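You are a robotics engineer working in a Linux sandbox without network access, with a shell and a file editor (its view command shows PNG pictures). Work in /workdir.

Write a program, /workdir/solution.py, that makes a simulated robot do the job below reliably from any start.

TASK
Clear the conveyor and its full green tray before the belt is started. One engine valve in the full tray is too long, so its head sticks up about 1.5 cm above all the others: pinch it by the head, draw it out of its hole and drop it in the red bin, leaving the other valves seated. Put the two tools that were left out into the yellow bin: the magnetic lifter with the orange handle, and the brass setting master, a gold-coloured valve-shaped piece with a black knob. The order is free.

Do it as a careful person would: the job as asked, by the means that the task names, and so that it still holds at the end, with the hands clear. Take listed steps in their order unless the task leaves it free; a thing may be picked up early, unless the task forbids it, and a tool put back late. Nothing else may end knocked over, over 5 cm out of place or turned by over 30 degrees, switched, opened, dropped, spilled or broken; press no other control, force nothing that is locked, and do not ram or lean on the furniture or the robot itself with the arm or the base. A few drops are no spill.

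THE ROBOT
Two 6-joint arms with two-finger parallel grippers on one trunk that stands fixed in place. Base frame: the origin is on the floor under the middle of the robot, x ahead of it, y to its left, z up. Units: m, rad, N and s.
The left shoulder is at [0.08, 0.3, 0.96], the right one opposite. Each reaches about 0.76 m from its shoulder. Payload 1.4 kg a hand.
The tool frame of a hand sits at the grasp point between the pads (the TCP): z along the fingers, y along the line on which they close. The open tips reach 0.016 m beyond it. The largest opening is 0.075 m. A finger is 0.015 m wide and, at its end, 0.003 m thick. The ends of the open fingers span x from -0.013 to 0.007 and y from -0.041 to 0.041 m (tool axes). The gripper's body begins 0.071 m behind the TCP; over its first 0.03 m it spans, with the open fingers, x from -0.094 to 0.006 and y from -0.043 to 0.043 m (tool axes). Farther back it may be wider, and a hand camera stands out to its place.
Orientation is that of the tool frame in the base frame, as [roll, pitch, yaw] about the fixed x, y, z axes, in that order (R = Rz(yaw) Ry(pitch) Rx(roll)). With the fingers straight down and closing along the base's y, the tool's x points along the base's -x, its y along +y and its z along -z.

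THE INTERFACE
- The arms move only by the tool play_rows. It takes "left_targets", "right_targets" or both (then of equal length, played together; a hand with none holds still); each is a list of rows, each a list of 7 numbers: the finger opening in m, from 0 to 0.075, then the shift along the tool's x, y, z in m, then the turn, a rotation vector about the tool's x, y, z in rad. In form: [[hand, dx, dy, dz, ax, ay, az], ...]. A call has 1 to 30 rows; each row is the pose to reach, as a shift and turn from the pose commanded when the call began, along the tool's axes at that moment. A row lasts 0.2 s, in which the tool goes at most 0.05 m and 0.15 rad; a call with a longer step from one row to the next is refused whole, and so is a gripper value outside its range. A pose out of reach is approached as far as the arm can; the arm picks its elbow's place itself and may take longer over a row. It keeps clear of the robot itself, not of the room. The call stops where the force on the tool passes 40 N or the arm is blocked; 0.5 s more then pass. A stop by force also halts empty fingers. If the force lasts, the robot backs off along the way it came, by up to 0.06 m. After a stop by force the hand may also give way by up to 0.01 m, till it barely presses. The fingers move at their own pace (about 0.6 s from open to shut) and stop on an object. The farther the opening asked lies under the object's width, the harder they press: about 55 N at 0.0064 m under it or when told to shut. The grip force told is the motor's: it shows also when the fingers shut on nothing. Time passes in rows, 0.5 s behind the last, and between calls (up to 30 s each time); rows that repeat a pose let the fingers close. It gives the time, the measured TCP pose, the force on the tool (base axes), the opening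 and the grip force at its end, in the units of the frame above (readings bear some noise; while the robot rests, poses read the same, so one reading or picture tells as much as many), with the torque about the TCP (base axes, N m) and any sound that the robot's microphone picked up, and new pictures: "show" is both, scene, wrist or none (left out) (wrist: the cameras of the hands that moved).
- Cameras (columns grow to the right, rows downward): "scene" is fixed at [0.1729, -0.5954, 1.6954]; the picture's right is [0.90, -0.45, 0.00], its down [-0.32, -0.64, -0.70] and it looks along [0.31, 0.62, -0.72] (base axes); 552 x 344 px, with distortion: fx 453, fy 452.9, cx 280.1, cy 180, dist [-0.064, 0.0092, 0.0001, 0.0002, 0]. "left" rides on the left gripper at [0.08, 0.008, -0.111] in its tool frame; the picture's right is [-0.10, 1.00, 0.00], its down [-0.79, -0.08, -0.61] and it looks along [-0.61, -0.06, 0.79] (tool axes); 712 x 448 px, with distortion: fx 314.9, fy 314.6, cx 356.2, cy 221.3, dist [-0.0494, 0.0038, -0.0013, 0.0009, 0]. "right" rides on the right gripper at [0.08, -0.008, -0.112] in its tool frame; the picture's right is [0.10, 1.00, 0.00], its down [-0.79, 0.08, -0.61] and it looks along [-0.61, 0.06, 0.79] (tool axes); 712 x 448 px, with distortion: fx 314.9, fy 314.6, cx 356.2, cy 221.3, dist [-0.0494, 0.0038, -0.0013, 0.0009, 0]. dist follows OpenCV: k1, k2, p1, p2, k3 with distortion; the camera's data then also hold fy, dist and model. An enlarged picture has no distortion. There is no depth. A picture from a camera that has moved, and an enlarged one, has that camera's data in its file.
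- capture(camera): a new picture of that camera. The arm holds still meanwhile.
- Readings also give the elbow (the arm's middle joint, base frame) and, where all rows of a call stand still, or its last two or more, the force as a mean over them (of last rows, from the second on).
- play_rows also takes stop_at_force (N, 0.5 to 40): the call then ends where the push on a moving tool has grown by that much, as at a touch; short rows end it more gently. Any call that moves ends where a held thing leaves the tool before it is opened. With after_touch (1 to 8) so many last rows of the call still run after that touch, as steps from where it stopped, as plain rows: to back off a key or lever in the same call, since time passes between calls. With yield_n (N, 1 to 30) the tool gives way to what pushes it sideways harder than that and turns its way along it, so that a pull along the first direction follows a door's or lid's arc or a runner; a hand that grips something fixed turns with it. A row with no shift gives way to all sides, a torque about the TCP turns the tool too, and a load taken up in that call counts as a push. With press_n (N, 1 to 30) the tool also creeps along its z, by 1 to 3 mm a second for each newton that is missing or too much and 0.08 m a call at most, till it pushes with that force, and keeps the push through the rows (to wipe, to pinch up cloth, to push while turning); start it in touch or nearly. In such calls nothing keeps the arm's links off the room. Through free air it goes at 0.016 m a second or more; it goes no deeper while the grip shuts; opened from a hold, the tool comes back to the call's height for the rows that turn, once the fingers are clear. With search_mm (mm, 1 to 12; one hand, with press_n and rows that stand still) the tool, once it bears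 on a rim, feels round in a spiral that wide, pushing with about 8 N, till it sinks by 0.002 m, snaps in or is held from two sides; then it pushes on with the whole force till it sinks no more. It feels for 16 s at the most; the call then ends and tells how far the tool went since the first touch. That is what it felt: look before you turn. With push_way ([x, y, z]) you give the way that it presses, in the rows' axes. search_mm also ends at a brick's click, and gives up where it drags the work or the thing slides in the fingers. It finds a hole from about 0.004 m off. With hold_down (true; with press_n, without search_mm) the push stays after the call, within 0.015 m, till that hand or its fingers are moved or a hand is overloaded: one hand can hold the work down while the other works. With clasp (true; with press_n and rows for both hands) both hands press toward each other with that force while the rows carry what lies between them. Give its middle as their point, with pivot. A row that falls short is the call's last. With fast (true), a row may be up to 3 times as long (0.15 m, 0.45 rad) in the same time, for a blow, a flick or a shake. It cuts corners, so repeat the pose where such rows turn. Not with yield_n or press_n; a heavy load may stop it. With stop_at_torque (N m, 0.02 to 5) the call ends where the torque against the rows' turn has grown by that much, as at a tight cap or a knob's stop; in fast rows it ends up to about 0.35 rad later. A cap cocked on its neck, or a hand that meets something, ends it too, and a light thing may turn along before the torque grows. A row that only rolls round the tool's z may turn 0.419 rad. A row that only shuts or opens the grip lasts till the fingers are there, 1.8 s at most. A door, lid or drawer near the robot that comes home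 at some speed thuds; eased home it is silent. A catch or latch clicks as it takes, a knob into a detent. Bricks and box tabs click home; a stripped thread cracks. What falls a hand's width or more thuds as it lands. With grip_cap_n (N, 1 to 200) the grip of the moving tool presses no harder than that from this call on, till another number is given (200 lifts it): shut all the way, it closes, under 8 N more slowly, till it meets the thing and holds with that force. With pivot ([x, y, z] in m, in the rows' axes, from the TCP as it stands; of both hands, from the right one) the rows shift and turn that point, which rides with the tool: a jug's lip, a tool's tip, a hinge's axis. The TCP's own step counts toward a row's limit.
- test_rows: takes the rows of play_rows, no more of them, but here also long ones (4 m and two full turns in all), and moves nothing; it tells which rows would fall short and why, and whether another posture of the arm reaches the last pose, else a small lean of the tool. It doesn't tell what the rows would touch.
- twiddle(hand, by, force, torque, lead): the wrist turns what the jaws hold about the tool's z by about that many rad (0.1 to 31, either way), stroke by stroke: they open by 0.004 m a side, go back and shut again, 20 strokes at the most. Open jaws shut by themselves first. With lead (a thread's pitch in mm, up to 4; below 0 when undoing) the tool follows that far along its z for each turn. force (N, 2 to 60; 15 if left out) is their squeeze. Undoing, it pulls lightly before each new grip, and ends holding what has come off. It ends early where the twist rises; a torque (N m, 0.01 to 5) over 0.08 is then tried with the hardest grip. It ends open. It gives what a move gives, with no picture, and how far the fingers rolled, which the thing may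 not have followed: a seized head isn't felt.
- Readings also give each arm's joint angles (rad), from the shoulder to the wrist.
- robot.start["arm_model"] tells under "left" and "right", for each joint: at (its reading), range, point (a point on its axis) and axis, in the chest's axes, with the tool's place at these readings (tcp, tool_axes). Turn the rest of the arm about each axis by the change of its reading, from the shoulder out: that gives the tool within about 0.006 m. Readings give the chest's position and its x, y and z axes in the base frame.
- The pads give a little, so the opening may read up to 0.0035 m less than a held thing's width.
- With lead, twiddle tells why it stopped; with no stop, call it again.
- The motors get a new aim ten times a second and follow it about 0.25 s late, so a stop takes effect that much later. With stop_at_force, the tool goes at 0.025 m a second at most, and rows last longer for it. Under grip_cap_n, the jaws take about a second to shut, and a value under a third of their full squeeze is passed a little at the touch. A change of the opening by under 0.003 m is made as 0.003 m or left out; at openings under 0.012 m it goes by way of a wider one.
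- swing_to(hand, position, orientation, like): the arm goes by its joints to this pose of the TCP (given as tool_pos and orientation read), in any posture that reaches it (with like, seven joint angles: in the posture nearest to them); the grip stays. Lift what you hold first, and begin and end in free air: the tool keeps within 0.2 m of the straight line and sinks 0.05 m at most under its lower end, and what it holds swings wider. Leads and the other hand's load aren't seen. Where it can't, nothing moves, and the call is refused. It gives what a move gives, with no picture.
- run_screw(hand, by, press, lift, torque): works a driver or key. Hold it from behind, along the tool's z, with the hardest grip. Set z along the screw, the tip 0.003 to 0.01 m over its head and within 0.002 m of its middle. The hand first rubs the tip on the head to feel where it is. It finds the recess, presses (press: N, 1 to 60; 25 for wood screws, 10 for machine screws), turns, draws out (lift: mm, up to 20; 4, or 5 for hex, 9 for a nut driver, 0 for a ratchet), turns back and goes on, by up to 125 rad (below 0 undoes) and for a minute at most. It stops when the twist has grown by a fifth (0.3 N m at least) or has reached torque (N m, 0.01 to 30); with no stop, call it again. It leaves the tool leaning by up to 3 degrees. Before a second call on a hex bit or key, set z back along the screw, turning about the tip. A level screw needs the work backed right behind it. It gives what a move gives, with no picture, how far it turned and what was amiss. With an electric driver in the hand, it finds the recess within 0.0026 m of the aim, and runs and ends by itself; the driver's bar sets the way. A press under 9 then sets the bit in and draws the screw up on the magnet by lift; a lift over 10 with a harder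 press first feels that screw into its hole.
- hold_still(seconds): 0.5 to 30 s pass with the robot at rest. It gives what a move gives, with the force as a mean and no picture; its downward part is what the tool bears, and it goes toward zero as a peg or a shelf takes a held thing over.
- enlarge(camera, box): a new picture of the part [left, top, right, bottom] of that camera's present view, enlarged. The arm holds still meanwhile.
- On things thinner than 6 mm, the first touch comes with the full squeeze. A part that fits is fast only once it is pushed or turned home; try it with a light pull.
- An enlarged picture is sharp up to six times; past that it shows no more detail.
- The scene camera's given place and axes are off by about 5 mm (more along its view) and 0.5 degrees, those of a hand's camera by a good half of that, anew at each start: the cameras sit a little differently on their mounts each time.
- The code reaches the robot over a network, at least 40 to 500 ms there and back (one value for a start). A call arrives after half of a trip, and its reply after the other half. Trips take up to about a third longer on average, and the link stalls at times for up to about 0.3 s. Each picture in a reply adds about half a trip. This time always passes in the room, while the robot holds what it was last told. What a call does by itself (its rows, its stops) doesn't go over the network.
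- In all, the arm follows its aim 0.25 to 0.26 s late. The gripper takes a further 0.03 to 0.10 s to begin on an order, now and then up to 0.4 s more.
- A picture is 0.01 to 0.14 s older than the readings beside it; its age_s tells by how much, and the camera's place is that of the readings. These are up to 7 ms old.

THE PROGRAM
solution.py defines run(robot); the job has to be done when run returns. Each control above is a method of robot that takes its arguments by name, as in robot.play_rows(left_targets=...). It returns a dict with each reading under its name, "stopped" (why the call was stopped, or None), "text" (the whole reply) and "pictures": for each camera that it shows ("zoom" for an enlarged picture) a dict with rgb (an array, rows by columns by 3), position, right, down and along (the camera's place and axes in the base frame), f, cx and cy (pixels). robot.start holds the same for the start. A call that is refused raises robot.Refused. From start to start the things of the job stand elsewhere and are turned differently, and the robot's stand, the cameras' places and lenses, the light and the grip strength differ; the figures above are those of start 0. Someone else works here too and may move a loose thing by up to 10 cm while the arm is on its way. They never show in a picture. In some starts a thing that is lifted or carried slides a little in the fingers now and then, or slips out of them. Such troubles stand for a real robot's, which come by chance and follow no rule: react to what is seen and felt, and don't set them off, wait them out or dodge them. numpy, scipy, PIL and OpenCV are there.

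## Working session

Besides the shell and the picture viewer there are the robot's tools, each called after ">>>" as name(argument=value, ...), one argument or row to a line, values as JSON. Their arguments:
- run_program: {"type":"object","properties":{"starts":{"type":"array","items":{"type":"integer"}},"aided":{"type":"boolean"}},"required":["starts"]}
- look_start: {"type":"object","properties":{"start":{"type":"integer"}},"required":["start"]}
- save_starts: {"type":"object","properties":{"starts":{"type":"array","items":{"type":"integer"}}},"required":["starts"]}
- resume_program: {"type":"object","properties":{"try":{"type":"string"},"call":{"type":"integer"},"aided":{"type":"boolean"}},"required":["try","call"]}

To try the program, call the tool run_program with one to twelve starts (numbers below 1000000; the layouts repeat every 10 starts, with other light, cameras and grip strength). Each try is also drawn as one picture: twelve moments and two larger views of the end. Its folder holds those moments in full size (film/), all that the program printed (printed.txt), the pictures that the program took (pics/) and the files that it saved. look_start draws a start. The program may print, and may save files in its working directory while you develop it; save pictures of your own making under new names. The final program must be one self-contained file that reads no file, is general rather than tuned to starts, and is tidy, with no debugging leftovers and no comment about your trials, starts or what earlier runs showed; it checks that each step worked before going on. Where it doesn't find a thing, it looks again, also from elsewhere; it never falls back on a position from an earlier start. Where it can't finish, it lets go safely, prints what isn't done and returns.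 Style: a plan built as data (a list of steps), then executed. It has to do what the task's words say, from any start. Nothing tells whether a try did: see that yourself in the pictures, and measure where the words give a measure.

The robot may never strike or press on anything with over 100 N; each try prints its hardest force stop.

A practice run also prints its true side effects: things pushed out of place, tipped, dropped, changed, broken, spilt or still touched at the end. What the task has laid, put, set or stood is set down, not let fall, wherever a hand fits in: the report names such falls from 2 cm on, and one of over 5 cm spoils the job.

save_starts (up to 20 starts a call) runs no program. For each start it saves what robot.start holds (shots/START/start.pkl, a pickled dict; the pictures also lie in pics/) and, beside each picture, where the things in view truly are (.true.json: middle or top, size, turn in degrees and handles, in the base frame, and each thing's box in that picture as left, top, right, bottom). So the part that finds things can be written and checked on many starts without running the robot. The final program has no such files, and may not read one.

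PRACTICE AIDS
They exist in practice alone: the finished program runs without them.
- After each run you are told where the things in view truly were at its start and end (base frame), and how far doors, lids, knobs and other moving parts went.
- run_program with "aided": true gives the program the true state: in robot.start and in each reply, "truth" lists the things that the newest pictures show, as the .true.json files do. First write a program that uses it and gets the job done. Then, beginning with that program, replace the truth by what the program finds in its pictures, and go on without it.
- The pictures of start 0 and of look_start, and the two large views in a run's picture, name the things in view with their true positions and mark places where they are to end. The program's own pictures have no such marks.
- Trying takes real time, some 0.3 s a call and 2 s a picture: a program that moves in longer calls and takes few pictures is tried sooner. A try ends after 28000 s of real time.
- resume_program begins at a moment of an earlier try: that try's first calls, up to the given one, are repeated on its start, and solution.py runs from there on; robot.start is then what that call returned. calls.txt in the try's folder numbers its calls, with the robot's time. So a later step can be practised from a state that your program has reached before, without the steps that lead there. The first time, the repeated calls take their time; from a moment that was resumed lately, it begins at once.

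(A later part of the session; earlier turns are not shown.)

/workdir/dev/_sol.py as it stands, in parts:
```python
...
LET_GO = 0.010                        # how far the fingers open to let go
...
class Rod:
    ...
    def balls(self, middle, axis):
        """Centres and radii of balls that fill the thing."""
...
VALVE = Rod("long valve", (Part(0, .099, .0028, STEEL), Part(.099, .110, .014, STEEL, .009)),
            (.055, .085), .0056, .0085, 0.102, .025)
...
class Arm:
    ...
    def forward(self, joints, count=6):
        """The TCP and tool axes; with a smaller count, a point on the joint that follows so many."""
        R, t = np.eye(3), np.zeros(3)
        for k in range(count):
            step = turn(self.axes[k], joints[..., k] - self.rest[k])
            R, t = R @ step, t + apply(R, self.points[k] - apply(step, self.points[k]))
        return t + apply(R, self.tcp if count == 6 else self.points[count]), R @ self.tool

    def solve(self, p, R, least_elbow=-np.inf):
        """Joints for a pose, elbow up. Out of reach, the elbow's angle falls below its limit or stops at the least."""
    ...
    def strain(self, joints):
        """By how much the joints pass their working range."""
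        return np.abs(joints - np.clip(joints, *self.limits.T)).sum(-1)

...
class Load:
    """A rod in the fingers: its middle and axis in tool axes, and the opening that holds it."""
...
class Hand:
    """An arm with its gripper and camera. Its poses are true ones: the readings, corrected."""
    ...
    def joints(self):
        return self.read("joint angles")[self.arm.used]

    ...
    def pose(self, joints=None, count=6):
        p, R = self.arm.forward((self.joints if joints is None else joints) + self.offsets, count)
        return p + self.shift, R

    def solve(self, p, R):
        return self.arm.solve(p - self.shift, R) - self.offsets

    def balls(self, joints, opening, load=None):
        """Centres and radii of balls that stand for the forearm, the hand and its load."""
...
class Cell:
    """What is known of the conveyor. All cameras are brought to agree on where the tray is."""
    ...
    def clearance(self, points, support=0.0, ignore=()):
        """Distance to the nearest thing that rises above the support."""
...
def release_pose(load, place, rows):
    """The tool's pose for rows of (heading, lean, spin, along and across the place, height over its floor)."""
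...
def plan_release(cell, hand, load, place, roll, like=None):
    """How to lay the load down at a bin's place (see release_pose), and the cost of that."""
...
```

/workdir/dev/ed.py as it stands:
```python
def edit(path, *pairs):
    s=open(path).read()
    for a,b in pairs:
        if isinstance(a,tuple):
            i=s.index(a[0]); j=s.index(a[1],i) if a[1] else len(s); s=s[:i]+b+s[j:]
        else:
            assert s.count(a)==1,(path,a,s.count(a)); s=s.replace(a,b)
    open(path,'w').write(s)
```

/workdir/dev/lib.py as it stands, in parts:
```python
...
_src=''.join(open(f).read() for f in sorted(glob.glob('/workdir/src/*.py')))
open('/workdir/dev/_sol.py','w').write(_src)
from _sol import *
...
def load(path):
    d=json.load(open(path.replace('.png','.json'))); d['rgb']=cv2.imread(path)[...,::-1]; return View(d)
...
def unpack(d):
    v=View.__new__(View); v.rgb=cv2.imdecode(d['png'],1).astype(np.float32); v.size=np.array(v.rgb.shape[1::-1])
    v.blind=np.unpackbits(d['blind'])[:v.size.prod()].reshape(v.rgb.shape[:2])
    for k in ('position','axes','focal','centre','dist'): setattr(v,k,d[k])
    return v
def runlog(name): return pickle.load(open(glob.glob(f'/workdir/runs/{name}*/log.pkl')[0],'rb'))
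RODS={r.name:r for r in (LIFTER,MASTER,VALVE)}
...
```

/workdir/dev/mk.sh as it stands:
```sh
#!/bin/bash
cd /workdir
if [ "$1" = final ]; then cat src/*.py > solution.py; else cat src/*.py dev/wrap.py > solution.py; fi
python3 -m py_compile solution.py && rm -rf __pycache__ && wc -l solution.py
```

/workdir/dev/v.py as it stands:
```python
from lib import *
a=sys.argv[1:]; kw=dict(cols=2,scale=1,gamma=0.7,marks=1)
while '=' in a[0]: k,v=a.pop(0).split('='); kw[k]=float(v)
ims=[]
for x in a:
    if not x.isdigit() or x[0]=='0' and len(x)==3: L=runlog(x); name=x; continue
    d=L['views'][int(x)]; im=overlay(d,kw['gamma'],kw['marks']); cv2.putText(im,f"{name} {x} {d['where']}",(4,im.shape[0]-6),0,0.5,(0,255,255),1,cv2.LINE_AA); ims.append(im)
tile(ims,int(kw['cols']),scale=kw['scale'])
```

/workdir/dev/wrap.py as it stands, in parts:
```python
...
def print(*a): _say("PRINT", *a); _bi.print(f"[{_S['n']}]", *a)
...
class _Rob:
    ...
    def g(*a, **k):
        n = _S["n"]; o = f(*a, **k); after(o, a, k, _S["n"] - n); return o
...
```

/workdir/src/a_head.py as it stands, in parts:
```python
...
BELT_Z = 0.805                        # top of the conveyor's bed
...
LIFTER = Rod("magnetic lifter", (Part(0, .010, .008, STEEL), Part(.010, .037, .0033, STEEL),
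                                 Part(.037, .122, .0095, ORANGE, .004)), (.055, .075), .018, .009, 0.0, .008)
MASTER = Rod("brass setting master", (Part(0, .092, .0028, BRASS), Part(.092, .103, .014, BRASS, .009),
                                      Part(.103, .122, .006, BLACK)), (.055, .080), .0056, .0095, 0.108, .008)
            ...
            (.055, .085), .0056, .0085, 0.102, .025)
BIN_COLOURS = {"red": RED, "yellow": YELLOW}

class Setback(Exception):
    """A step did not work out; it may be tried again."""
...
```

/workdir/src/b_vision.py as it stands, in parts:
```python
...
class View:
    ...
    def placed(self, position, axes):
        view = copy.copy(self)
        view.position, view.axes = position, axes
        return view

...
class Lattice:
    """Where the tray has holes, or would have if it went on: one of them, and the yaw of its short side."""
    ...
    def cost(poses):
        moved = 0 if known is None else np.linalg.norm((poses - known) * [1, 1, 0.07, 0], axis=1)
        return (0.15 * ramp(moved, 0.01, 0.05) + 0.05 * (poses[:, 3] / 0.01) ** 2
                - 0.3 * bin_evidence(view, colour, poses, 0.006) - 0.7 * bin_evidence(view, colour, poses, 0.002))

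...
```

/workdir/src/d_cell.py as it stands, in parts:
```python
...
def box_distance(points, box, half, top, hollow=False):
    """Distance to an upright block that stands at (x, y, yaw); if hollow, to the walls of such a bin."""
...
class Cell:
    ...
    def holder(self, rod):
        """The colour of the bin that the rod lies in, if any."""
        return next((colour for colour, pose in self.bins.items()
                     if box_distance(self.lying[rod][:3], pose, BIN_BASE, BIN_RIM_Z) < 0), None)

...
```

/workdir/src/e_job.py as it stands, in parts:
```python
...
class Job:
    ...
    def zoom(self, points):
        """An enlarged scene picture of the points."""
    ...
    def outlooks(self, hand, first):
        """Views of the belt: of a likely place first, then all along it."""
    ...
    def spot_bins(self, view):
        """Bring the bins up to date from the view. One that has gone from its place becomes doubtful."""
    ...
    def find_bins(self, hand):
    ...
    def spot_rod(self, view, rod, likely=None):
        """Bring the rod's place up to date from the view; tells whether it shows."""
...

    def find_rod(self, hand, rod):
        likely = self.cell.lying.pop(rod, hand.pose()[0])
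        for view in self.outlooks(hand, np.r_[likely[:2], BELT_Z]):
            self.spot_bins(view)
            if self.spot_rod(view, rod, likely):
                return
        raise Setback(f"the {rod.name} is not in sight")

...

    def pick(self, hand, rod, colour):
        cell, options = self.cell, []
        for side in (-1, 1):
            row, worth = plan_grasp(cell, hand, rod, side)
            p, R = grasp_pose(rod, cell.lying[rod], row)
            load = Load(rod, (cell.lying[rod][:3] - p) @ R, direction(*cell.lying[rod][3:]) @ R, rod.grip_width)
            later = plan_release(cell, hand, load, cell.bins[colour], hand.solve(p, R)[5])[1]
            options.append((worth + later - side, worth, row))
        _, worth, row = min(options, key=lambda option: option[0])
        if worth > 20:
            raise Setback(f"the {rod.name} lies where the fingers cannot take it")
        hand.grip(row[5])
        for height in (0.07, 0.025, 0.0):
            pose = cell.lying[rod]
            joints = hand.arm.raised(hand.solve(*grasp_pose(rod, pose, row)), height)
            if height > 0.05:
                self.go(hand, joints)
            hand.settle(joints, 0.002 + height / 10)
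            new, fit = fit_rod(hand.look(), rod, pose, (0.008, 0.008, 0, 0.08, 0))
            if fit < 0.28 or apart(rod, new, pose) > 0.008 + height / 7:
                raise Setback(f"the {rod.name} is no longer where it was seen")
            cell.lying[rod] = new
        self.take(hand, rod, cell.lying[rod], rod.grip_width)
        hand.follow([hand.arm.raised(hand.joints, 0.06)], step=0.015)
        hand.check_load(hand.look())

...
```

```bash
cd /workdir/dev; cat > /tmp/e2.py <<'EOF'
import sys; sys.path.insert(0,'/workdir/dev')
from ed import edit
edit('/workdir/src/e_job.py',
(('    def find_rod(self, hand, rod):','    def pick('),
'''    def spot_tools(self, view, besides=None):
        """Bring the tools that are still out up to date from the view."""
        for tool in TOOLS:
            if tool is not besides and not self.cell.holder(tool):
                self.spot_rod(view, tool, self.cell.lying.get(tool))

    def find_rod(self, hand, rod):
        likely = self.cell.lying.pop(rod, hand.pose()[0])
        for view in self.outlooks(hand, np.r_[likely[:2], BELT_Z]):
            self.spot_bins(view)
            found = self.spot_rod(view, rod, likely)
            self.spot_tools(view, besides=rod)
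            if found:
                return
        raise Setback(f"the {rod.name} is not in sight")

    def survey(self, side):
        view = self.zoom(self.cell.belt)
        self.spot_bins(view)
        self.spot_tools(view)
        self.find_bins(self.hands[side])

'''))
edit('/workdir/src/d_cell.py',
('''        return next((colour for colour, pose in self.bins.items()
                     if box_distance(''','''        return next((colour for colour, pose in self.bins.items()
                     if rod in self.lying and box_distance('''))
edit('/workdir/src/a_head.py',('BIN_COLOURS = {','TOOLS = LIFTER, MASTER\nBIN_COLOURS = {'))
EOF
python3 /tmp/e2.py; ./mk.sh
```

```text
1413 solution.py
```

>>> run_program(
  starts=[5,7,9,10,11,12],
  aided=true,
)

```text
start 5: the program ran to its end; ended at 343 s after 121 calls; force stops 0; side effects: none; picture: runs/013_start5/film.png
truly, at the start (base frame, m): long engine valve middle [0.582, -0.288, 0.881], turned -180.0 degrees; reject bin middle [0.488, 0.079, 0.835], turned -90.0 degrees; brass setting master middle [0.468, 0.218, 0.814], turned 180.0 degrees; rework bin middle [0.608, 0.08, 0.835], turned -90.0 degrees; magnetic lifter middle [0.59, 0.277, 0.814], turned 180.0 degrees; engine valve middle [0.372, -0.453, 0.882], turned 180.0 degrees; engine valve middle [0.372, -0.5, 0.882], turned -180.0 degrees; engine valve middle [0.372, -0.406, 0.882], turned 180.0 degrees; engine valve middle [0.395, -0.476, 0.882], turned 180.0 degrees; engine valve middle [0.395, -0.429, 0.882], turned -180.0 degrees; engine valve middle [0.372, -0.359, 0.882], turned -180.0 degrees; engine valve middle [0.395, -0.523, 0.882], turned -180.0 degrees; engine valve middle [0.395, -0.382, 0.882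], turned -180.0 degrees; engine valve middle [0.419, -0.453, 0.882], turned 180.0 degrees; engine valve middle [0.419, -0.5, 0.882], turned 180.0 degrees; engine valve middle [0.419, -0.406, 0.882], turned -180.0 degrees
truly, at the end (base frame, m): long engine valve middle [0.48, 0.095, 0.817], turned -152.0 degrees; reject bin middle [0.489, 0.078, 0.835], turned -89.0 degrees; brass setting master middle [0.616, 0.082, 0.828], turned -163.0 degrees; rework bin middle [0.602, 0.083, 0.835], turned -89.0 degrees; magnetic lifter middle [0.626, 0.08, 0.818], turned 168.0 degrees; engine valve middle [0.372, -0.5, 0.882], turned -180.0 degrees; engine valve middle [0.372, -0.453, 0.882], turned 180.0 degrees; engine valve middle [0.372, -0.547, 0.882], turned 180.0 degrees; engine valve middle [0.395, -0.476, 0.882], turned 180.0 degrees; engine valve middle [0.372, -0.406, 0.882], turned 180.0 degrees; engine valve middle [0.395, -0.429, 0.882], turned -180.0 degrees; engine valve middle [0.419, -0.5, 0.882], turned 180.0 degrees; engine valve middle [0.419, -0.453, 0.882], turned 180.0 degrees; engine valve middle [0.395, -0.57, 0.882], turned -180.0 degrees; engine valve middle [0.372, -0.359, 0.882], turned -180.0 degrees; engine valve middle [0.395, -0.382, 0.882], turned -180.0 degrees
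[71] put the master into the yellow bin: the left arm fell short of its aim
[121] all done

start 7: the program ran to its end; ended at 338 s after 114 calls; force stops 0; side effects: none; picture: runs/013_start7/film.png
truly, at the start (base frame, m): long engine valve middle [0.582, -0.188, 0.881], turned -180.0 degrees; reject bin middle [0.488, 0.179, 0.835], turned -90.0 degrees; brass setting master middle [0.468, 0.318, 0.814], turned 180.0 degrees; rework bin middle [0.608, 0.18, 0.835], turned -90.0 degrees; magnetic lifter middle [0.59, 0.377, 0.814], turned 180.0 degrees; engine valve middle [0.372, -0.447, 0.882], turned 180.0 degrees; engine valve middle [0.372, -0.4, 0.882], turned -180.0 degrees; engine valve middle [0.395, -0.47, 0.882], turned -180.0 degrees; engine valve middle [0.395, -0.423, 0.882], turned -180.0 degrees; engine valve middle [0.372, -0.353, 0.882], turned 180.0 degrees; engine valve middle [0.395, -0.376, 0.882], turned 180.0 degrees; engine valve middle [0.419, -0.447, 0.882], turned -180.0 degrees; engine valve middle [0.419, -0.4, 0.882], turned 180.0 degrees; engine valve middle [0.442, -0.47, 0.882], turned 180.0 degrees; engine valve middle [0.372, -0.306, 0.882], turned 180.0 degrees; engine valve middle [0.395, -0.329, 0.882], turned -180.0 degrees
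truly, at the end (base frame, m): long engine valve middle [0.483, 0.189, 0.817], turned 44.0 degrees; reject bin middle [0.488, 0.176, 0.835], turned -89.0 degrees; brass setting master middle [0.596, 0.18, 0.818], turned -179.0 degrees; rework bin middle [0.608, 0.18, 0.835], turned -90.0 degrees; magnetic lifter middle [0.63, 0.186, 0.818], turned -168.0 degrees; engine valve middle [0.372, -0.447, 0.882], turned -180.0 degrees; engine valve middle [0.395, -0.47, 0.882], turned -180.0 degrees; engine valve middle [0.372, -0.4, 0.882], turned -180.0 degrees; engine valve middle [0.395, -0.423, 0.882], turned -180.0 degrees; engine valve middle [0.376, -0.6, 0.882], turned -180.0 degrees; engine valve middle [0.4, -0.576, 0.882], turned -180.0 degrees; engine valve middle [0.395, -0.376, 0.882], turned 180.0 degrees; engine valve middle [0.442, -0.47, 0.882], turned -180.0 degrees; engine valve middle [0.372, -0.353, 0.882], turned -180.0 degrees; engine valve middle [0.419, -0.4, 0.882], turned 180.0 degrees; engine valve middle [0.442, -0.423, 0.882], turned -180.0 degrees
[114] all done

start 9: the program ran to its end; ended at 308 s after 105 calls; force stops 0; side effects: none; picture: runs/013_start9/film.png
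truly, at the start (base frame, m): long engine valve middle [0.582, -0.238, 0.881], turned -180.0 degrees; reject bin middle [0.488, 0.129, 0.835], turned -90.0 degrees; brass setting master middle [0.468, 0.268, 0.814], turned 180.0 degrees; rework bin middle [0.608, 0.13, 0.835], turned -90.0 degrees; magnetic lifter middle [0.59, 0.327, 0.814], turned 180.0 degrees; engine valve middle [0.372, -0.45, 0.882], turned -180.0 degrees; engine valve middle [0.372, -0.497, 0.882], turned 180.0 degrees; engine valve middle [0.372, -0.403, 0.882], turned 180.0 degrees; engine valve middle [0.395, -0.473, 0.882], turned -180.0 degrees; engine valve middle [0.395, -0.426, 0.882], turned 180.0 degrees; engine valve middle [0.395, -0.52, 0.882], turned -180.0 degrees; engine valve middle [0.372, -0.356, 0.882], turned 180.0 degrees; engine valve middle [0.395, -0.379, 0.882], turned -180.0 degrees; engine valve middle [0.419, -0.45, 0.882], turned 180.0 degrees; engine valve middle [0.419, -0.497, 0.882], turned -180.0 degrees; engine valve middle [0.419, -0.403, 0.882], turned 180.0 degrees
truly, at the end (base frame, m): long engine valve middle [0.484, 0.156, 0.817], turned 46.0 degrees; reject bin middle [0.488, 0.128, 0.835], turned -89.0 degrees; brass setting master middle [0.602, 0.131, 0.818], turned 173.0 degrees; rework bin middle [0.608, 0.13, 0.835], turned -90.0 degrees; magnetic lifter middle [0.636, 0.136, 0.818], turned -179.0 degrees; engine valve middle [0.372, -0.497, 0.882], turned 180.0 degrees; engine valve middle [0.372, -0.45, 0.882], turned -180.0 degrees; engine valve middle [0.395, -0.473, 0.882], turned -180.0 degrees; engine valve middle [0.395, -0.52, 0.882], turned -180.0 degrees; engine valve middle [0.372, -0.403, 0.882], turned 180.0 degrees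; engine valve middle [0.395, -0.426, 0.882], turned 180.0 degrees; engine valve middle [0.419, -0.497, 0.882], turned -180.0 degrees; engine valve middle [0.419, -0.45, 0.882], turned 180.0 degrees; engine valve middle [0.395, -0.379, 0.882], turned -180.0 degrees; engine valve middle [0.372, -0.356, 0.882], turned 180.0 degrees; engine valve middle [0.442, -0.473, 0.882], turned -180.0 degrees
[105] all done

start 10: the program ran to its end; ended at 347 s after 108 calls; force stops 0; side effects: none; picture: runs/013_start10/film.png
truly, at the start (base frame, m): long engine valve middle [0.582, -0.288, 0.881], turned -180.0 degrees; reject bin middle [0.488, 0.079, 0.835], turned -90.0 degrees; brass setting master middle [0.468, 0.218, 0.814], turned 180.0 degrees; rework bin middle [0.61, 0.09, 0.835], turned 88.0 degrees; magnetic lifter middle [0.59, 0.277, 0.814], turned 180.0 degrees; engine valve middle [0.372, -0.453, 0.882], turned 180.0 degrees; engine valve middle [0.372, -0.5, 0.882], turned -180.0 degrees; engine valve middle [0.372, -0.406, 0.882], turned 180.0 degrees; engine valve middle [0.395, -0.476, 0.882], turned 180.0 degrees; engine valve middle [0.395, -0.429, 0.882], turned -180.0 degrees; engine valve middle [0.395, -0.523, 0.882], turned -180.0 degrees; engine valve middle [0.372, -0.359, 0.882], turned -180.0 degrees; engine valve middle [0.395, -0.382, 0.882], turned -180.0 degrees; engine valve middle [0.419, -0.453, 0.882], turned 180.0 degrees; engine valve middle [0.419, -0.5, 0.882], turned 180.0 degrees; engine valve middle [0.419, -0.406, 0.882], turned -180.0 degrees
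truly, at the end (base frame, m): long engine valve middle [0.485, 0.106, 0.817], turned 44.0 degrees; reject bin middle [0.488, 0.078, 0.835], turned -90.0 degrees; brass setting master middle [0.593, 0.095, 0.818], turned 100.0 degrees; rework bin middle [0.61, 0.09, 0.835], turned 88.0 degrees; magnetic lifter middle [0.635, 0.094, 0.818], turned 166.0 degrees; engine valve middle [0.372, -0.5, 0.882], turned -180.0 degrees; engine valve middle [0.372, -0.453, 0.882], turned 180.0 degrees; engine valve middle [0.372, -0.547, 0.882], turned 180.0 degrees; engine valve middle [0.395, -0.476, 0.882], turned 180.0 degrees; engine valve middle [0.395, -0.523, 0.882], turned -180.0 degrees; engine valve middle [0.372, -0.406, 0.882], turned 180.0 degrees; engine valve middle [0.395, -0.429, 0.882], turned -180.0 degrees; engine valve middle [0.419, -0.5, 0.882], turned 180.0 degrees; engine valve middle [0.395, -0.57, 0.882], turned -180.0 degrees; engine valve middle [0.419, -0.453, 0.882], turned 180.0 degrees; engine valve middle [0.395, -0.382, 0.882], turned -180.0 degrees
[108] all done

start 11: the program ran to its end; ended at 282 s after 107 calls; force stops 0; side effects: none; picture: runs/013_start11/film.png
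truly, at the start (base frame, m): long engine valve middle [0.582, -0.288, 0.881], turned -180.0 degrees; reject bin middle [0.488, 0.079, 0.835], turned -90.0 degrees; brass setting master middle [0.468, 0.218, 0.814], turned 180.0 degrees; rework bin middle [0.611, 0.104, 0.835], turned 87.0 degrees; magnetic lifter middle [0.59, 0.277, 0.814], turned 180.0 degrees; engine valve middle [0.372, -0.453, 0.882], turned 180.0 degrees; engine valve middle [0.372, -0.5, 0.882], turned -180.0 degrees; engine valve middle [0.372, -0.406, 0.882], turned 180.0 degrees; engine valve middle [0.395, -0.476, 0.882], turned 180.0 degrees; engine valve middle [0.395, -0.429, 0.882], turned -180.0 degrees; engine valve middle [0.395, -0.523, 0.882], turned -180.0 degrees; engine valve middle [0.395, -0.382, 0.882], turned -180.0 degrees; engine valve middle [0.419, -0.453, 0.882], turned 180.0 degrees; engine valve middle [0.419, -0.5, 0.882], turned 180.0 degrees; engine valve middle [0.419, -0.406, 0.882], turned -180.0 degrees; engine valve middle [0.419, -0.547, 0.882], turned -180.0 degrees
truly, at the end (base frame, m): long engine valve middle [0.486, 0.106, 0.817], turned 43.0 degrees; reject bin middle [0.488, 0.079, 0.835], turned -90.0 degrees; brass setting master middle [0.596, 0.107, 0.818], turned 156.0 degrees; rework bin middle [0.611, 0.104, 0.835], turned 87.0 degrees; magnetic lifter middle [0.634, 0.104, 0.818], turned 164.0 degrees; engine valve middle [0.372, -0.5, 0.882], turned -180.0 degrees; engine valve middle [0.372, -0.453, 0.882], turned 180.0 degrees; engine valve middle [0.372, -0.547, 0.882], turned 180.0 degrees; engine valve middle [0.395, -0.476, 0.882], turned 180.0 degrees; engine valve middle [0.395, -0.523, 0.882], turned -180.0 degrees;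 engine valve middle [0.372, -0.406, 0.882], turned 180.0 degrees; engine valve middle [0.395, -0.429, 0.882], turned -180.0 degrees; engine valve middle [0.419, -0.5, 0.882], turned 180.0 degrees; engine valve middle [0.395, -0.57, 0.882], turned -180.0 degrees; engine valve middle [0.419, -0.453, 0.882], turned 180.0 degrees; engine valve middle [0.395, -0.382, 0.882], turned -180.0 degrees
[107] all done

start 12: the program ran to its end; ended at 304 s after 107 calls; force stops 0; side effects: none; picture: runs/013_start12/film.png
truly, at the start (base frame, m): long engine valve middle [0.582, -0.238, 0.881], turned -180.0 degrees; reject bin middle [0.488, 0.129, 0.835], turned -90.0 degrees; brass setting master middle [0.468, 0.268, 0.814], turned 180.0 degrees; rework bin middle [0.616, 0.062, 0.835], turned 91.0 degrees; magnetic lifter middle [0.59, 0.327, 0.814], turned 180.0 degrees; engine valve middle [0.372, -0.45, 0.882], turned -180.0 degrees; engine valve middle [0.372, -0.497, 0.882], turned 180.0 degrees; engine valve middle [0.372, -0.403, 0.882], turned 180.0 degrees; engine valve middle [0.395, -0.473, 0.882], turned -180.0 degrees; engine valve middle [0.395, -0.426, 0.882], turned 180.0 degrees; engine valve middle [0.372, -0.356, 0.882], turned 180.0 degrees; engine valve middle [0.395, -0.52, 0.882], turned -180.0 degrees; engine valve middle [0.395, -0.379, 0.882], turned -180.0 degrees; engine valve middle [0.419, -0.45, 0.882], turned 180.0 degrees; engine valve middle [0.419, -0.497, 0.882], turned -180.0 degrees; engine valve middle [0.419, -0.403, 0.882], turned 180.0 degrees
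truly, at the end (base frame, m): long engine valve middle [0.483, 0.156, 0.817], turned 44.0 degrees; reject bin middle [0.488, 0.128, 0.835], turned -90.0 degrees; brass setting master middle [0.623, 0.067, 0.818], turned 179.0 degrees; rework bin middle [0.616, 0.062, 0.835], turned 91.0 degrees; magnetic lifter middle [0.648, 0.062, 0.818], turned 177.0 degrees; engine valve middle [0.372, -0.497, 0.882], turned -180.0 degrees; engine valve middle [0.372, -0.45, 0.882], turned -180.0 degrees; engine valve middle [0.395, -0.473, 0.882], turned -180.0 degrees; engine valve middle [0.372, -0.403, 0.882], turned -180.0 degrees; engine valve middle [0.395, -0.52, 0.882], turned -180.0 degrees; engine valve middle [0.395, -0.426, 0.882], turned -180.0 degrees; engine valve middle [0.419, -0.497, 0.882], turned -180.0 degrees; engine valve middle [0.419, -0.45, 0.882], turned -180.0 degrees; engine valve middle [0.395, -0.379, 0.882], turned 180.0 degrees; engine valve middle [0.372, -0.356, 0.882], turned -180.0 degrees; engine valve middle [0.419, -0.403, 0.882], turned -180.0 degrees
[107] all done
```

```bash
cd /workdir/runs; awk -F'[][ ]+' '$2>=56 && $2<=82' 013_start5/dbg.txt | cut -c1-170; grep "offsets" 013_start5/dbg.txt | sed -n '4p;8p'
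```

```text
[ 58  183.4] settle 4 calls err [-0.  -0.4 -0.8] 0.3 F [-4.   1.7 -0.5]
[ 59  184.3] view 21 stow>pick [0.4786 0.2328 0.8219] 0.0325
[ 59  184.3] fit_rod brass  [0.479  0.2145 0.8145 1.5571 0.108 ] 0.65
[ 60  186.6] grip 0 -> 0.0042 56.2
[ 61  188.4]   truth brass setting master [0.465, 0.218, 0.862] 179.0 83
[ 62  189.3] view 22 stow>pick [0.4751 0.2345 0.8699] 0.0042
[ 62  189.3] fit_rod brass  [-0.0185  0.0079  0.0002 -0.1115 -0.0082] 0.46
[ 62  189.3] load [-0.0185 -0.0002  0.0079] [ 0.9938  0.0082 -0.1112] world [0.4744 0.2157 0.8628]
[ 62  189.3] plan_release [-0.2567  0.6504  1.4185 -0.003   0.0045 -0.0023] axis [0.07 1.   0.  ] 8.53
[ 63  195.9]   truth brass setting master [0.605, 0.077, 0.928] 177.0 89
[ 64  197.1]   truth brass setting master [0.604, 0.078, 0.909] 176.0 88
[ 64  197.1] settle 1 calls err [ 0.3 -0.4 -0.2] 0.3 F [-6.1  3.  -0.7]
[ 65  198.1] view 23 stow>put [0.6124 0.0963 0.9142] 0.0042
[ 65  198.1] fit_bin 0 [ 0.5021  0.078   1.5716 -0.0037] 0.51
[ 65  198.1] fit_bin 2 [ 0.6217  0.0801  1.5694 -0.0018] 0.59
[ 65  198.1] fit_rod brass  [-0.0167  0.0063  0.0002 -0.1264  0.0016] 0.31
[ 65  198.1] load [-0.0185 -0.0002  0.0079] [ 0.9938  0.0082 -0.1112] world [0.6143 0.0768 0.9095]
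[ 66  203.1]   truth brass setting master [0.612, 0.077, 0.837] 177.0 89
[ 68  205.1] settle 3 calls err [ 5.3 -1.8  8.6] 1.6 F [-3.3  1.9  4.5]
[ 69  206.0] view 24 stow>put [0.6209 0.0934 0.8418] 0.0042
[ 69  206.0] fit_bin 0 [ 0.5012  0.0758  1.4349 -0.0011] 0.28
[ 69  206.0] fit_bin 2 [ 0.6219  0.0775  1.556  -0.0014] 0.53
[ 70  209.7]   truth brass setting master [0.622, 0.078, 0.829] -163.0 99
[ 70  209.7] grip 0.0142 -> 0.0139 0.0
[ 71  211.7]   truth brass setting master [0.616, 0.082, 0.828] -163.0 99
[ 71  211.7]   truth rework bin [0.602, 0.083, 0.835] -89.0 0
[ 71  211.7]   truth magnetic lifter [0.626, 0.08, 0.818] 168.0 90
[ 71  211.7] PRINT put the master into the yellow bin: the left arm fell short of its aim
[ 74  217.3] view 25 stow>find_rod>outlooks [0.5652 0.0727 0.9894] 0.0143
[ 74  217.3] fit_bin 0 [0.5016 0.0812 1.5865 0.0024] 0.61
[ 74  217.3] fit_bin 2 [0.6128 0.0841 1.5813 0.0019] 0.77
[ 74  217.3] fit_rod brass  [0.6137 0.076  0.8204 1.5557 0.108 ] 0.48
[ 78  233.7] view 26 calibrate>look_at [ 0.4385 -0.3053  1.065 ] 0.075
[ 78  233.7] lock (98, array([-0.5,  0.5, -0.4]), array([-0.05, -0.12, -0.07]))
[ 78  233.7] offsets [ 0.1   0.09  0.05  2.1  -1.69 -3.99] [-0.3 24.5 -0.2] misfit 0.06
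[ 80  242.6] view 27 calibrate>look_at [ 0.4417 -0.3451  1.0591] 0.075
[ 80  242.6] lock (77, array([ 0.2, -0.1,  0.6]), array([ 0.09,  0.07, -0.07]))
[ 80  242.6] offsets [-0.17  0.64  0.17  1.21 -2.05 -4.24] [-4.8 24.4  3.5] misfit 0.66
[  7   31.4] offsets [ 0.15 -0.12 -0.04 -0.37  1.04 -3.22] [ 7.8 -2.9 -2.9] misfit 0.42
[ 83  254.2] offsets [-1.07  0.2   0.05  2.24 -1.99 -5.22] [18.1  5.8  2.8] misfit 0.91
```

```bash
cd /workdir/dev; cat > calls.py <<'EOF'
from lib import *
L=runlog(sys.argv[1]); a,b=int(sys.argv[2]),int(sys.argv[3])
for n,where,h,k,o in L['calls']:
    if a<=n<=b:
        rows=np.array(k[h+'_targets']); print(n,where,len(rows),'last',rows[-1],'\n   pos',o[h+'_tool_pos'],'F',o[h+'_contact_force'],'J',o[h+'_joint angles'],o['stopped'])
        if len(sys.argv)>4: print(o['text'][:600])
EOF
python3 calls.py 013_start5 64 73; python3 calls.py 013_start5 71 71 t; python3 v.py cols=2 013_start5 23 24 25 20
```

```text
64 stow>put 2 last [ 0.     0.004 -0.012  0.014  0.023  0.009 -0.005] 
   pos [0.6006, 0.0985, 0.9122] F [-6.1, 3.0, -0.7] J [0.457, 0.745, 0.0, 1.236, 0.525, 1.674, -1.201] None
65 stow>put 1 last [0. 0. 0. 0. 0. 0. 0.] 
   pos [0.6006, 0.0985, 0.9124] F [-2.1, 0.3, 0.9] J [0.457, 0.745, 0.0, 1.237, 0.525, 1.674, -1.201] None
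66 stow>put 9 last [ 0.     0.012 -0.046  0.068  0.003  0.002 -0.001] 
   pos [0.6087, 0.0963, 0.8392] F [-5.9, 2.9, 3.7] J [0.456, 0.853, 0.0, 1.363, 0.265, 1.677, -1.203] None
67 stow>put 1 last [ 0.     0.003 -0.007  0.003  0.02   0.006  0.001] 
   pos [0.6089, 0.0967, 0.839] F [-1.7, -0.1, 4.9] J [0.456, 0.853, 0.0, 1.363, 0.265, 1.677, -1.203] None
68 stow>put 1 last [ 0.     0.003 -0.007  0.003  0.02   0.006  0.001] 
   pos [0.6092, 0.0966, 0.8384] F [-3.3, 1.9, 4.5] J [0.454, 0.855, 0.0, 1.363, 0.265, 1.677, -1.206] None
69 stow>put 1 last [0. 0. 0. 0. 0. 0. 0.] 
   pos [0.6093, 0.0966, 0.8385] F [-2.1, 1.2, 3.8] J [0.456, 0.853, 0.0, 1.361, 0.265, 1.677, -1.206] None
70 stow>put>lay_down 3 last [0.014 0.    0.    0.    0.    0.    0.   ] 
   pos [0.6124, 0.0964, 0.842] F [0.7, -2.3, 5.4] J [0.454, 0.855, 0.0, 1.354, 0.26, 1.682, -1.21] None
71 stow>put>lay_down 6 last [ 0.014 -0.012  0.052 -0.066  0.    -0.     0.   ] 
   pos [0.6017, 0.1018, 0.8846] F [-3.0, 1.1, -2.3] J [0.452, 0.822, 0.0, 1.18, 0.572, 1.677, -1.21] None
72 back_off 2 last [ 0.014 -0.003  0.014 -0.022  0.    -0.     0.   ] 
   pos [0.6025, 0.1021, 0.9103] F [7.4, -4.3, -2.2] J [0.452, 0.805, 0.0, 1.11, 0.66, 1.676, -1.21] None
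73 stow>find_rod>outlooks>go 11 last [ 0.014 -0.038 -0.006 -0.076  0.286  0.051  0.821] 
   pos [0.5539, 0.077, 0.9891] F [-6.3, 4.3, -2.9] J [0.557, 0.829, 0.0, 0.712, 1.306, 1.756, -1.874] None
71 stow>put>lay_down 6 last [ 0.014 -0.012  0.052 -0.066  0.    -0.     0.   ] 
   pos [0.6017, 0.1018, 0.8846] F [-3.0, 1.1, -2.3] J [0.452, 0.822, 0.0, 1.18, 0.572, 1.677, -1.21] None
clock: 211.7
left_tool_pos: [0.6017, 0.1018, 0.8846]
left_orientation: [2.576, 0.106, 1.48]
left_contact_force: [-3.0, 1.1, -2.3]
left_torque: [0.02, -0.09, 0.0]
left_opening: 0.0143
left_grasp_force: 0.1
left_joint angles: [0.452, 0.822, 0.0, 1.18, 0.572, 1.677, -1.21]
left_elbow: [0.252, 0.2069, 1.14]
right_tool_pos: [0.2372, -0.4631, 1.0345]
right_orientation: [-3.129, 0.002, 3.136]
right_contact_force: [-0.1, 0.5, 0.7]
right_torque: [0.0, 0.0, 0.01]
right_opening: 0.075
right_grasp_force: 0.2
right_joint angles: [-0.632, 0.023, 0.0, 1.583, 1.527, 1.58, -0.627]
right_elbow: [0.0809, -0.3149
```

View /tmp/m.png

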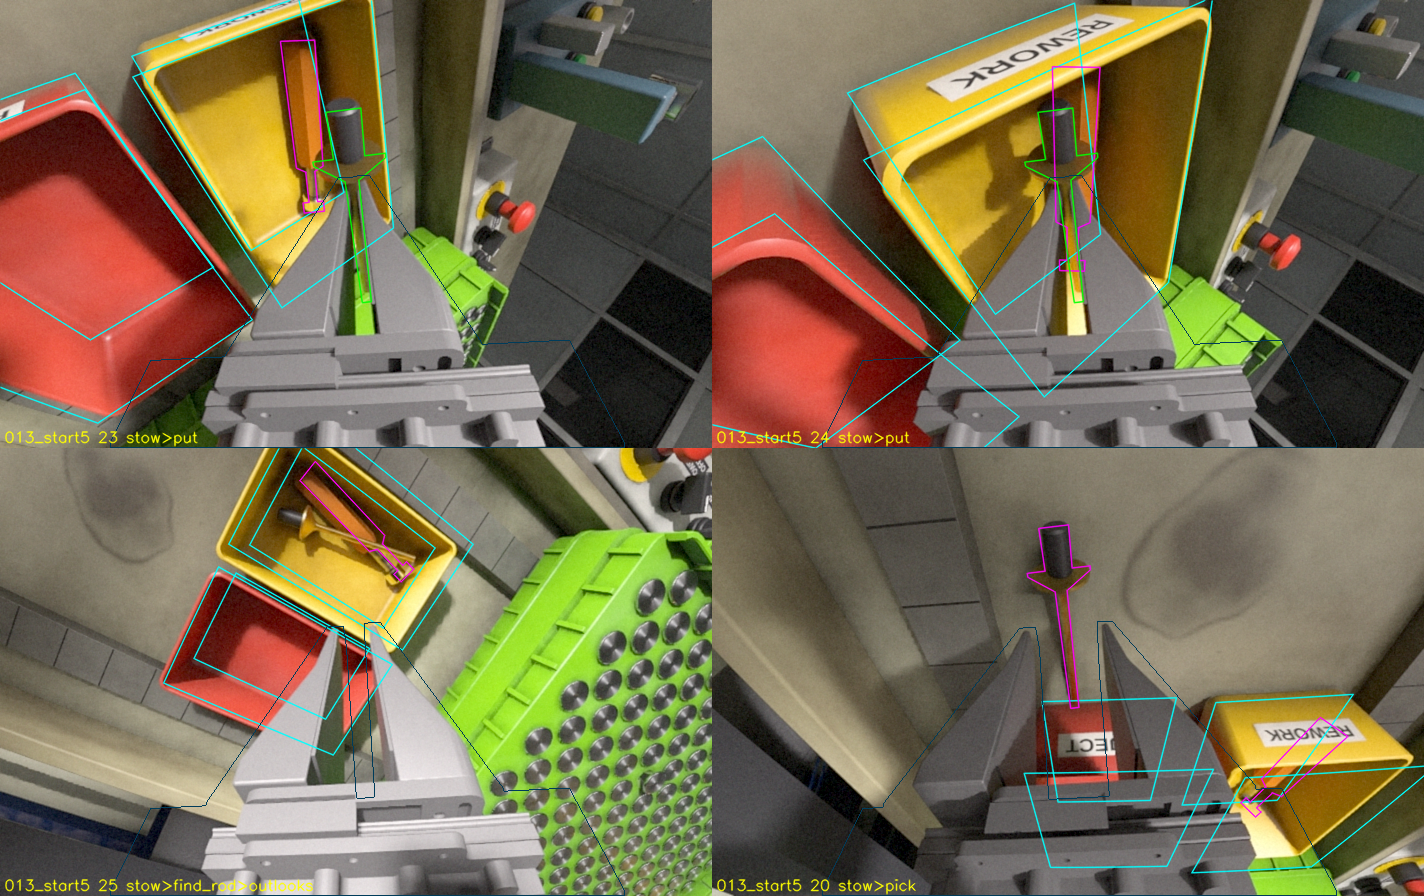

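```bash
cd /workdir/dev; cat >> lib.py <<'EOF'
def restore(name,k):
    """hand and cell as at view k of a logged run"""
    import re
    L=runlog(name); d=L['views'][k]; st=pickle.load(open(f"/workdir/shots/{int(name.split('start')[1])%10}/start.pkl",'rb'))
    class R: start=st
    h=Hand(R,d['side']); h.calibrated=True
    h.reading=[c[4] for c in L['calls'] if c[0]==d['n']][0]
    txt=[l for l in open(glob.glob(f'/workdir/runs/{name}*/dbg.txt')[0]) if 'offsets' in l and int(l[1:4])<=d['n']][-1]
    h.offsets=np.radians(np.array(re.findall(r'offsets \[([^\]]*)\]',txt)[0].split(),float))
    h.shift=d['pose'][0]-h.arm.forward(d['joints']+h.offsets)[0]
    h.camera=h.camera.placed(*d['camera']); h.asked=h.opening
    if d.get('load'): h.load=Load(RODS[d['load'][0]],d['load'][1],d['load'][2],h.opening)
    c=d['cell']; cell=Cell(Lattice(c['origin'],c['yaw']),c['corner']); cell.bins=dict(c['bins']); cell.lying={RODS[n]:p for n,p in c['lying'].items()}
    return h,cell,unpack(d['view']),d
EOF
grep -h "plan_release\|truth magn" ../runs/013_start5/dbg.txt | cut -c1-150; cat > t27.py <<'EOF'
from lib import *
h,cell,v,d=restore('013_start5',22); place=cell.bins['yellow']; print(place,cell.lying[LIFTER],cell.tray)
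def rep(row):
    p,R=release_pose(h.load,place,row[None]); j=h.solve(p,R); pts,r=h.balls(j,h.load.width+LET_GO,h.load); g=(cell.clearance(pts,BELT_Z)-r)[0]
    print(row,'p',p[0],'strain',h.arm.strain(j),'gap',g.min().round(4),'idx',g.argmin(),len(g),pts[0,g.argmin()],'J',j[0])
for k in range(2):
    t=time.time(); row,w=plan_release(cell,h,h.load,place,h.joints[5]); print(w,time.time()-t); rep(row)
    del cell.lying[LIFTER]; cell.lying[LIFTER]=np.array([2,2,0,0,0.])
EOF
python3 t27.py
```

```text
[  0    0.0]   truth magnetic lifter [0.59, 0.277, 0.814] 180.0 90
[ 17   73.2] plan_release [-0.1408  0.2741 -1.6385 -0.0004 -0.0036  0.0023] axis [0.07 1.   0.  ] 2.64
[ 17   73.2] plan_release [-0.3823  0.3944  1.3803 -0.0009 -0.0157  0.0009] axis [ 0.2   0.98 -0.06] 3.29
[ 32  111.7]   truth magnetic lifter [0.572, 0.279, 0.859] -180.0 90
[ 33  112.7] plan_release [-0.5673  0.391   1.2453 -0.0005 -0.0142 -0.0047] axis [ 0.24  0.97 -0.05] 4.12
[ 34  119.3]   truth magnetic lifter [0.603, 0.095, 0.909] 172.0 96
[ 35  120.5]   truth magnetic lifter [0.603, 0.094, 0.899] 172.0 96
[ 36  121.5] plan_release [-0.5197  0.4097  1.3188 -0.0005 -0.0156 -0.0074] axis [ 0.26  0.97 -0.02] 4.1
[ 37  128.1]   truth magnetic lifter [0.603, 0.085, 0.898] 170.0 95
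[ 38  129.0]   truth magnetic lifter [0.604, 0.085, 0.902] 170.0 95
[ 40  134.4]   truth magnetic lifter [0.622, 0.079, 0.831] 169.0 94
[ 41  135.4]   truth magnetic lifter [0.625, 0.079, 0.826] 169.0 94
[ 43  139.5]   truth magnetic lifter [0.631, 0.077, 0.818] 169.0 90
[ 48  155.1] plan_release [-0.2456  0.2424 -1.7656 -0.002   0.0087  0.0017] axis [0.04 1.   0.  ] 3.17
[ 48  155.1] plan_release [-0.5876  0.3375  1.1123  0.0025  0.007  -0.0015] axis [ 0.11  0.99 -0.  ] 3.32
[ 62  189.3] plan_release [-0.2567  0.6504  1.4185 -0.003   0.0045 -0.0023] axis [0.07 1.   0.  ] 8.53
[ 71  211.7]   truth magnetic lifter [0.626, 0.08, 0.818] 168.0 90
[111  307.6] plan_release [ 1.4822  0.7157  1.8562  0.0153  0.0019 -0.0001] axis [ 0.46 -0.71  0.53] 5.94
[0.619 0.08  1.568 0.002] [0.64  0.077 0.82  1.375 0.   ] [ 0.558 -0.348 -0.007]
3.2170537605656446 3.3223531246185303
[-0.569  0.334  1.12   0.001  0.007  0.002] p [0.612 0.101 0.834] strain [0.] gap 0.0088 idx 47 179 [0.625 0.091 0.823] J [ 0.4    1.132  0.69   0.999  1.498 -1.221]
2.246499915557158 2.7968366146087646
[-0.593  0.439  1.241 -0.001 -0.011  0.002] p [0.632 0.099 0.835] strain [0.] gap 0.0133 idx 169 179 [0.616 0.021 0.83 ] J [ 0.384  1.065  0.857  0.799  1.465 -1.372]
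```

```bash
cd /workdir/dev; cat > t28.py <<'EOF'
from lib import *
def mk(de,shrink,elite0,elite1,mult=1):
    def search(cost, seeds, spread, rounds=8, batch=300):
        random = np.random.default_rng(SEED[0]); rounds=int(rounds*mult); batch=int(batch/mult)
        rows = np.array(seeds, float, ndmin=2)
        costs = np.concatenate([cost(part) for part in np.array_split(rows, 1 + len(rows) // 1000)])
        for k in range(rounds):
            best = np.argsort(costs)[:max(elite1, elite0 - 4 * k)]
            steps = random.normal(size=(batch, rows.shape[1])) * random.uniform(0.2, 1, (batch, 1))
            a,b,c=rows[random.choice(best,(3,batch))]
            tried = a + steps * spread * shrink ** (k/mult)
            if de: tried[::2]=(a+random.uniform(0.3,1,(batch,1))*(b-c)+0.2*steps*spread*shrink**(k/mult))[::2]
            rows, costs = np.vstack([rows[best], tried]), np.concatenate([costs[best], cost(tried)])
        return rows[costs.argmin()], costs.min()
    return search
SEED=[0]; cases=[]
for name in ['013_start5','013_start7','013_start12','012_start1']:
    L=runlog(name); V=L['views']
    for k,d in enumerate(V[:-1]):
        if d.get('load') and ('pick' in d['where']) or (d.get('load') and 'put' in d['where'] and 'draw' in V[k-1]['where']): cases.append(restore(name,k))
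cases=cases[:int(sys.argv[1])]
for label,f in dict(old=mk(0,.75,24,4),slow=mk(0,.85,24,4),de=mk(1,.8,24,10),de2=mk(1,.8,24,8,2)).items():
    _sol.search=f; out=[]; t=time.time()
    for h,cell,v,d in cases:
        ws=[]
        for s in range(4):
            SEED[0]=s; ws.append(plan_release(cell,h,h.load,cell.bins['red' if h.load.rod is VALVE else 'yellow'],h.joints[5])[1])
        out.append(f"{min(ws):.1f}-{max(ws):.1f}")
    print(label,*out,round((time.time()-t)/4/len(cases),2),flush=True)
EOF
OMP_NUM_THREADS=1 timeout 570 python3 t28.py 9
```

```text
Traceback (most recent call last):
  File "/workdir/dev/t28.py", line 23, in <module>
    _sol.search=f; out=[]; t=time.time()
    ^^^^
NameError: name '_sol' is not defined
```

```bash
cd /workdir/dev; sed -i '1a import _sol' t28.py; OMP_NUM_THREADS=1 timeout 570 python3 t28.py 9
```

```text
old 3.6-5.6 3.2-3.3 5.4-5.7 2.4-2.7 2.8-2.8 5.7-6.1 2.4-2.5 3.6-4.0 5.7-5.8 3.47
slow 3.6-4.6 3.3-3.5 5.3-5.7 2.3-2.8 2.8-2.9 5.7-6.1 2.5-2.5 3.6-3.9 5.8-6.3 3.68
de 4.0-5.6 3.2-3.4 5.4-5.6 2.3-3.5 2.7-2.9 5.7-6.1 2.4-2.8 3.4-3.6 5.8-5.8 3.73
de2 3.3-4.8 3.2-3.4 5.5-6.2 2.2-2.3 2.7-2.9 5.7-6.0 2.4-2.6 3.5-3.7 5.7-5.7 3.91
```

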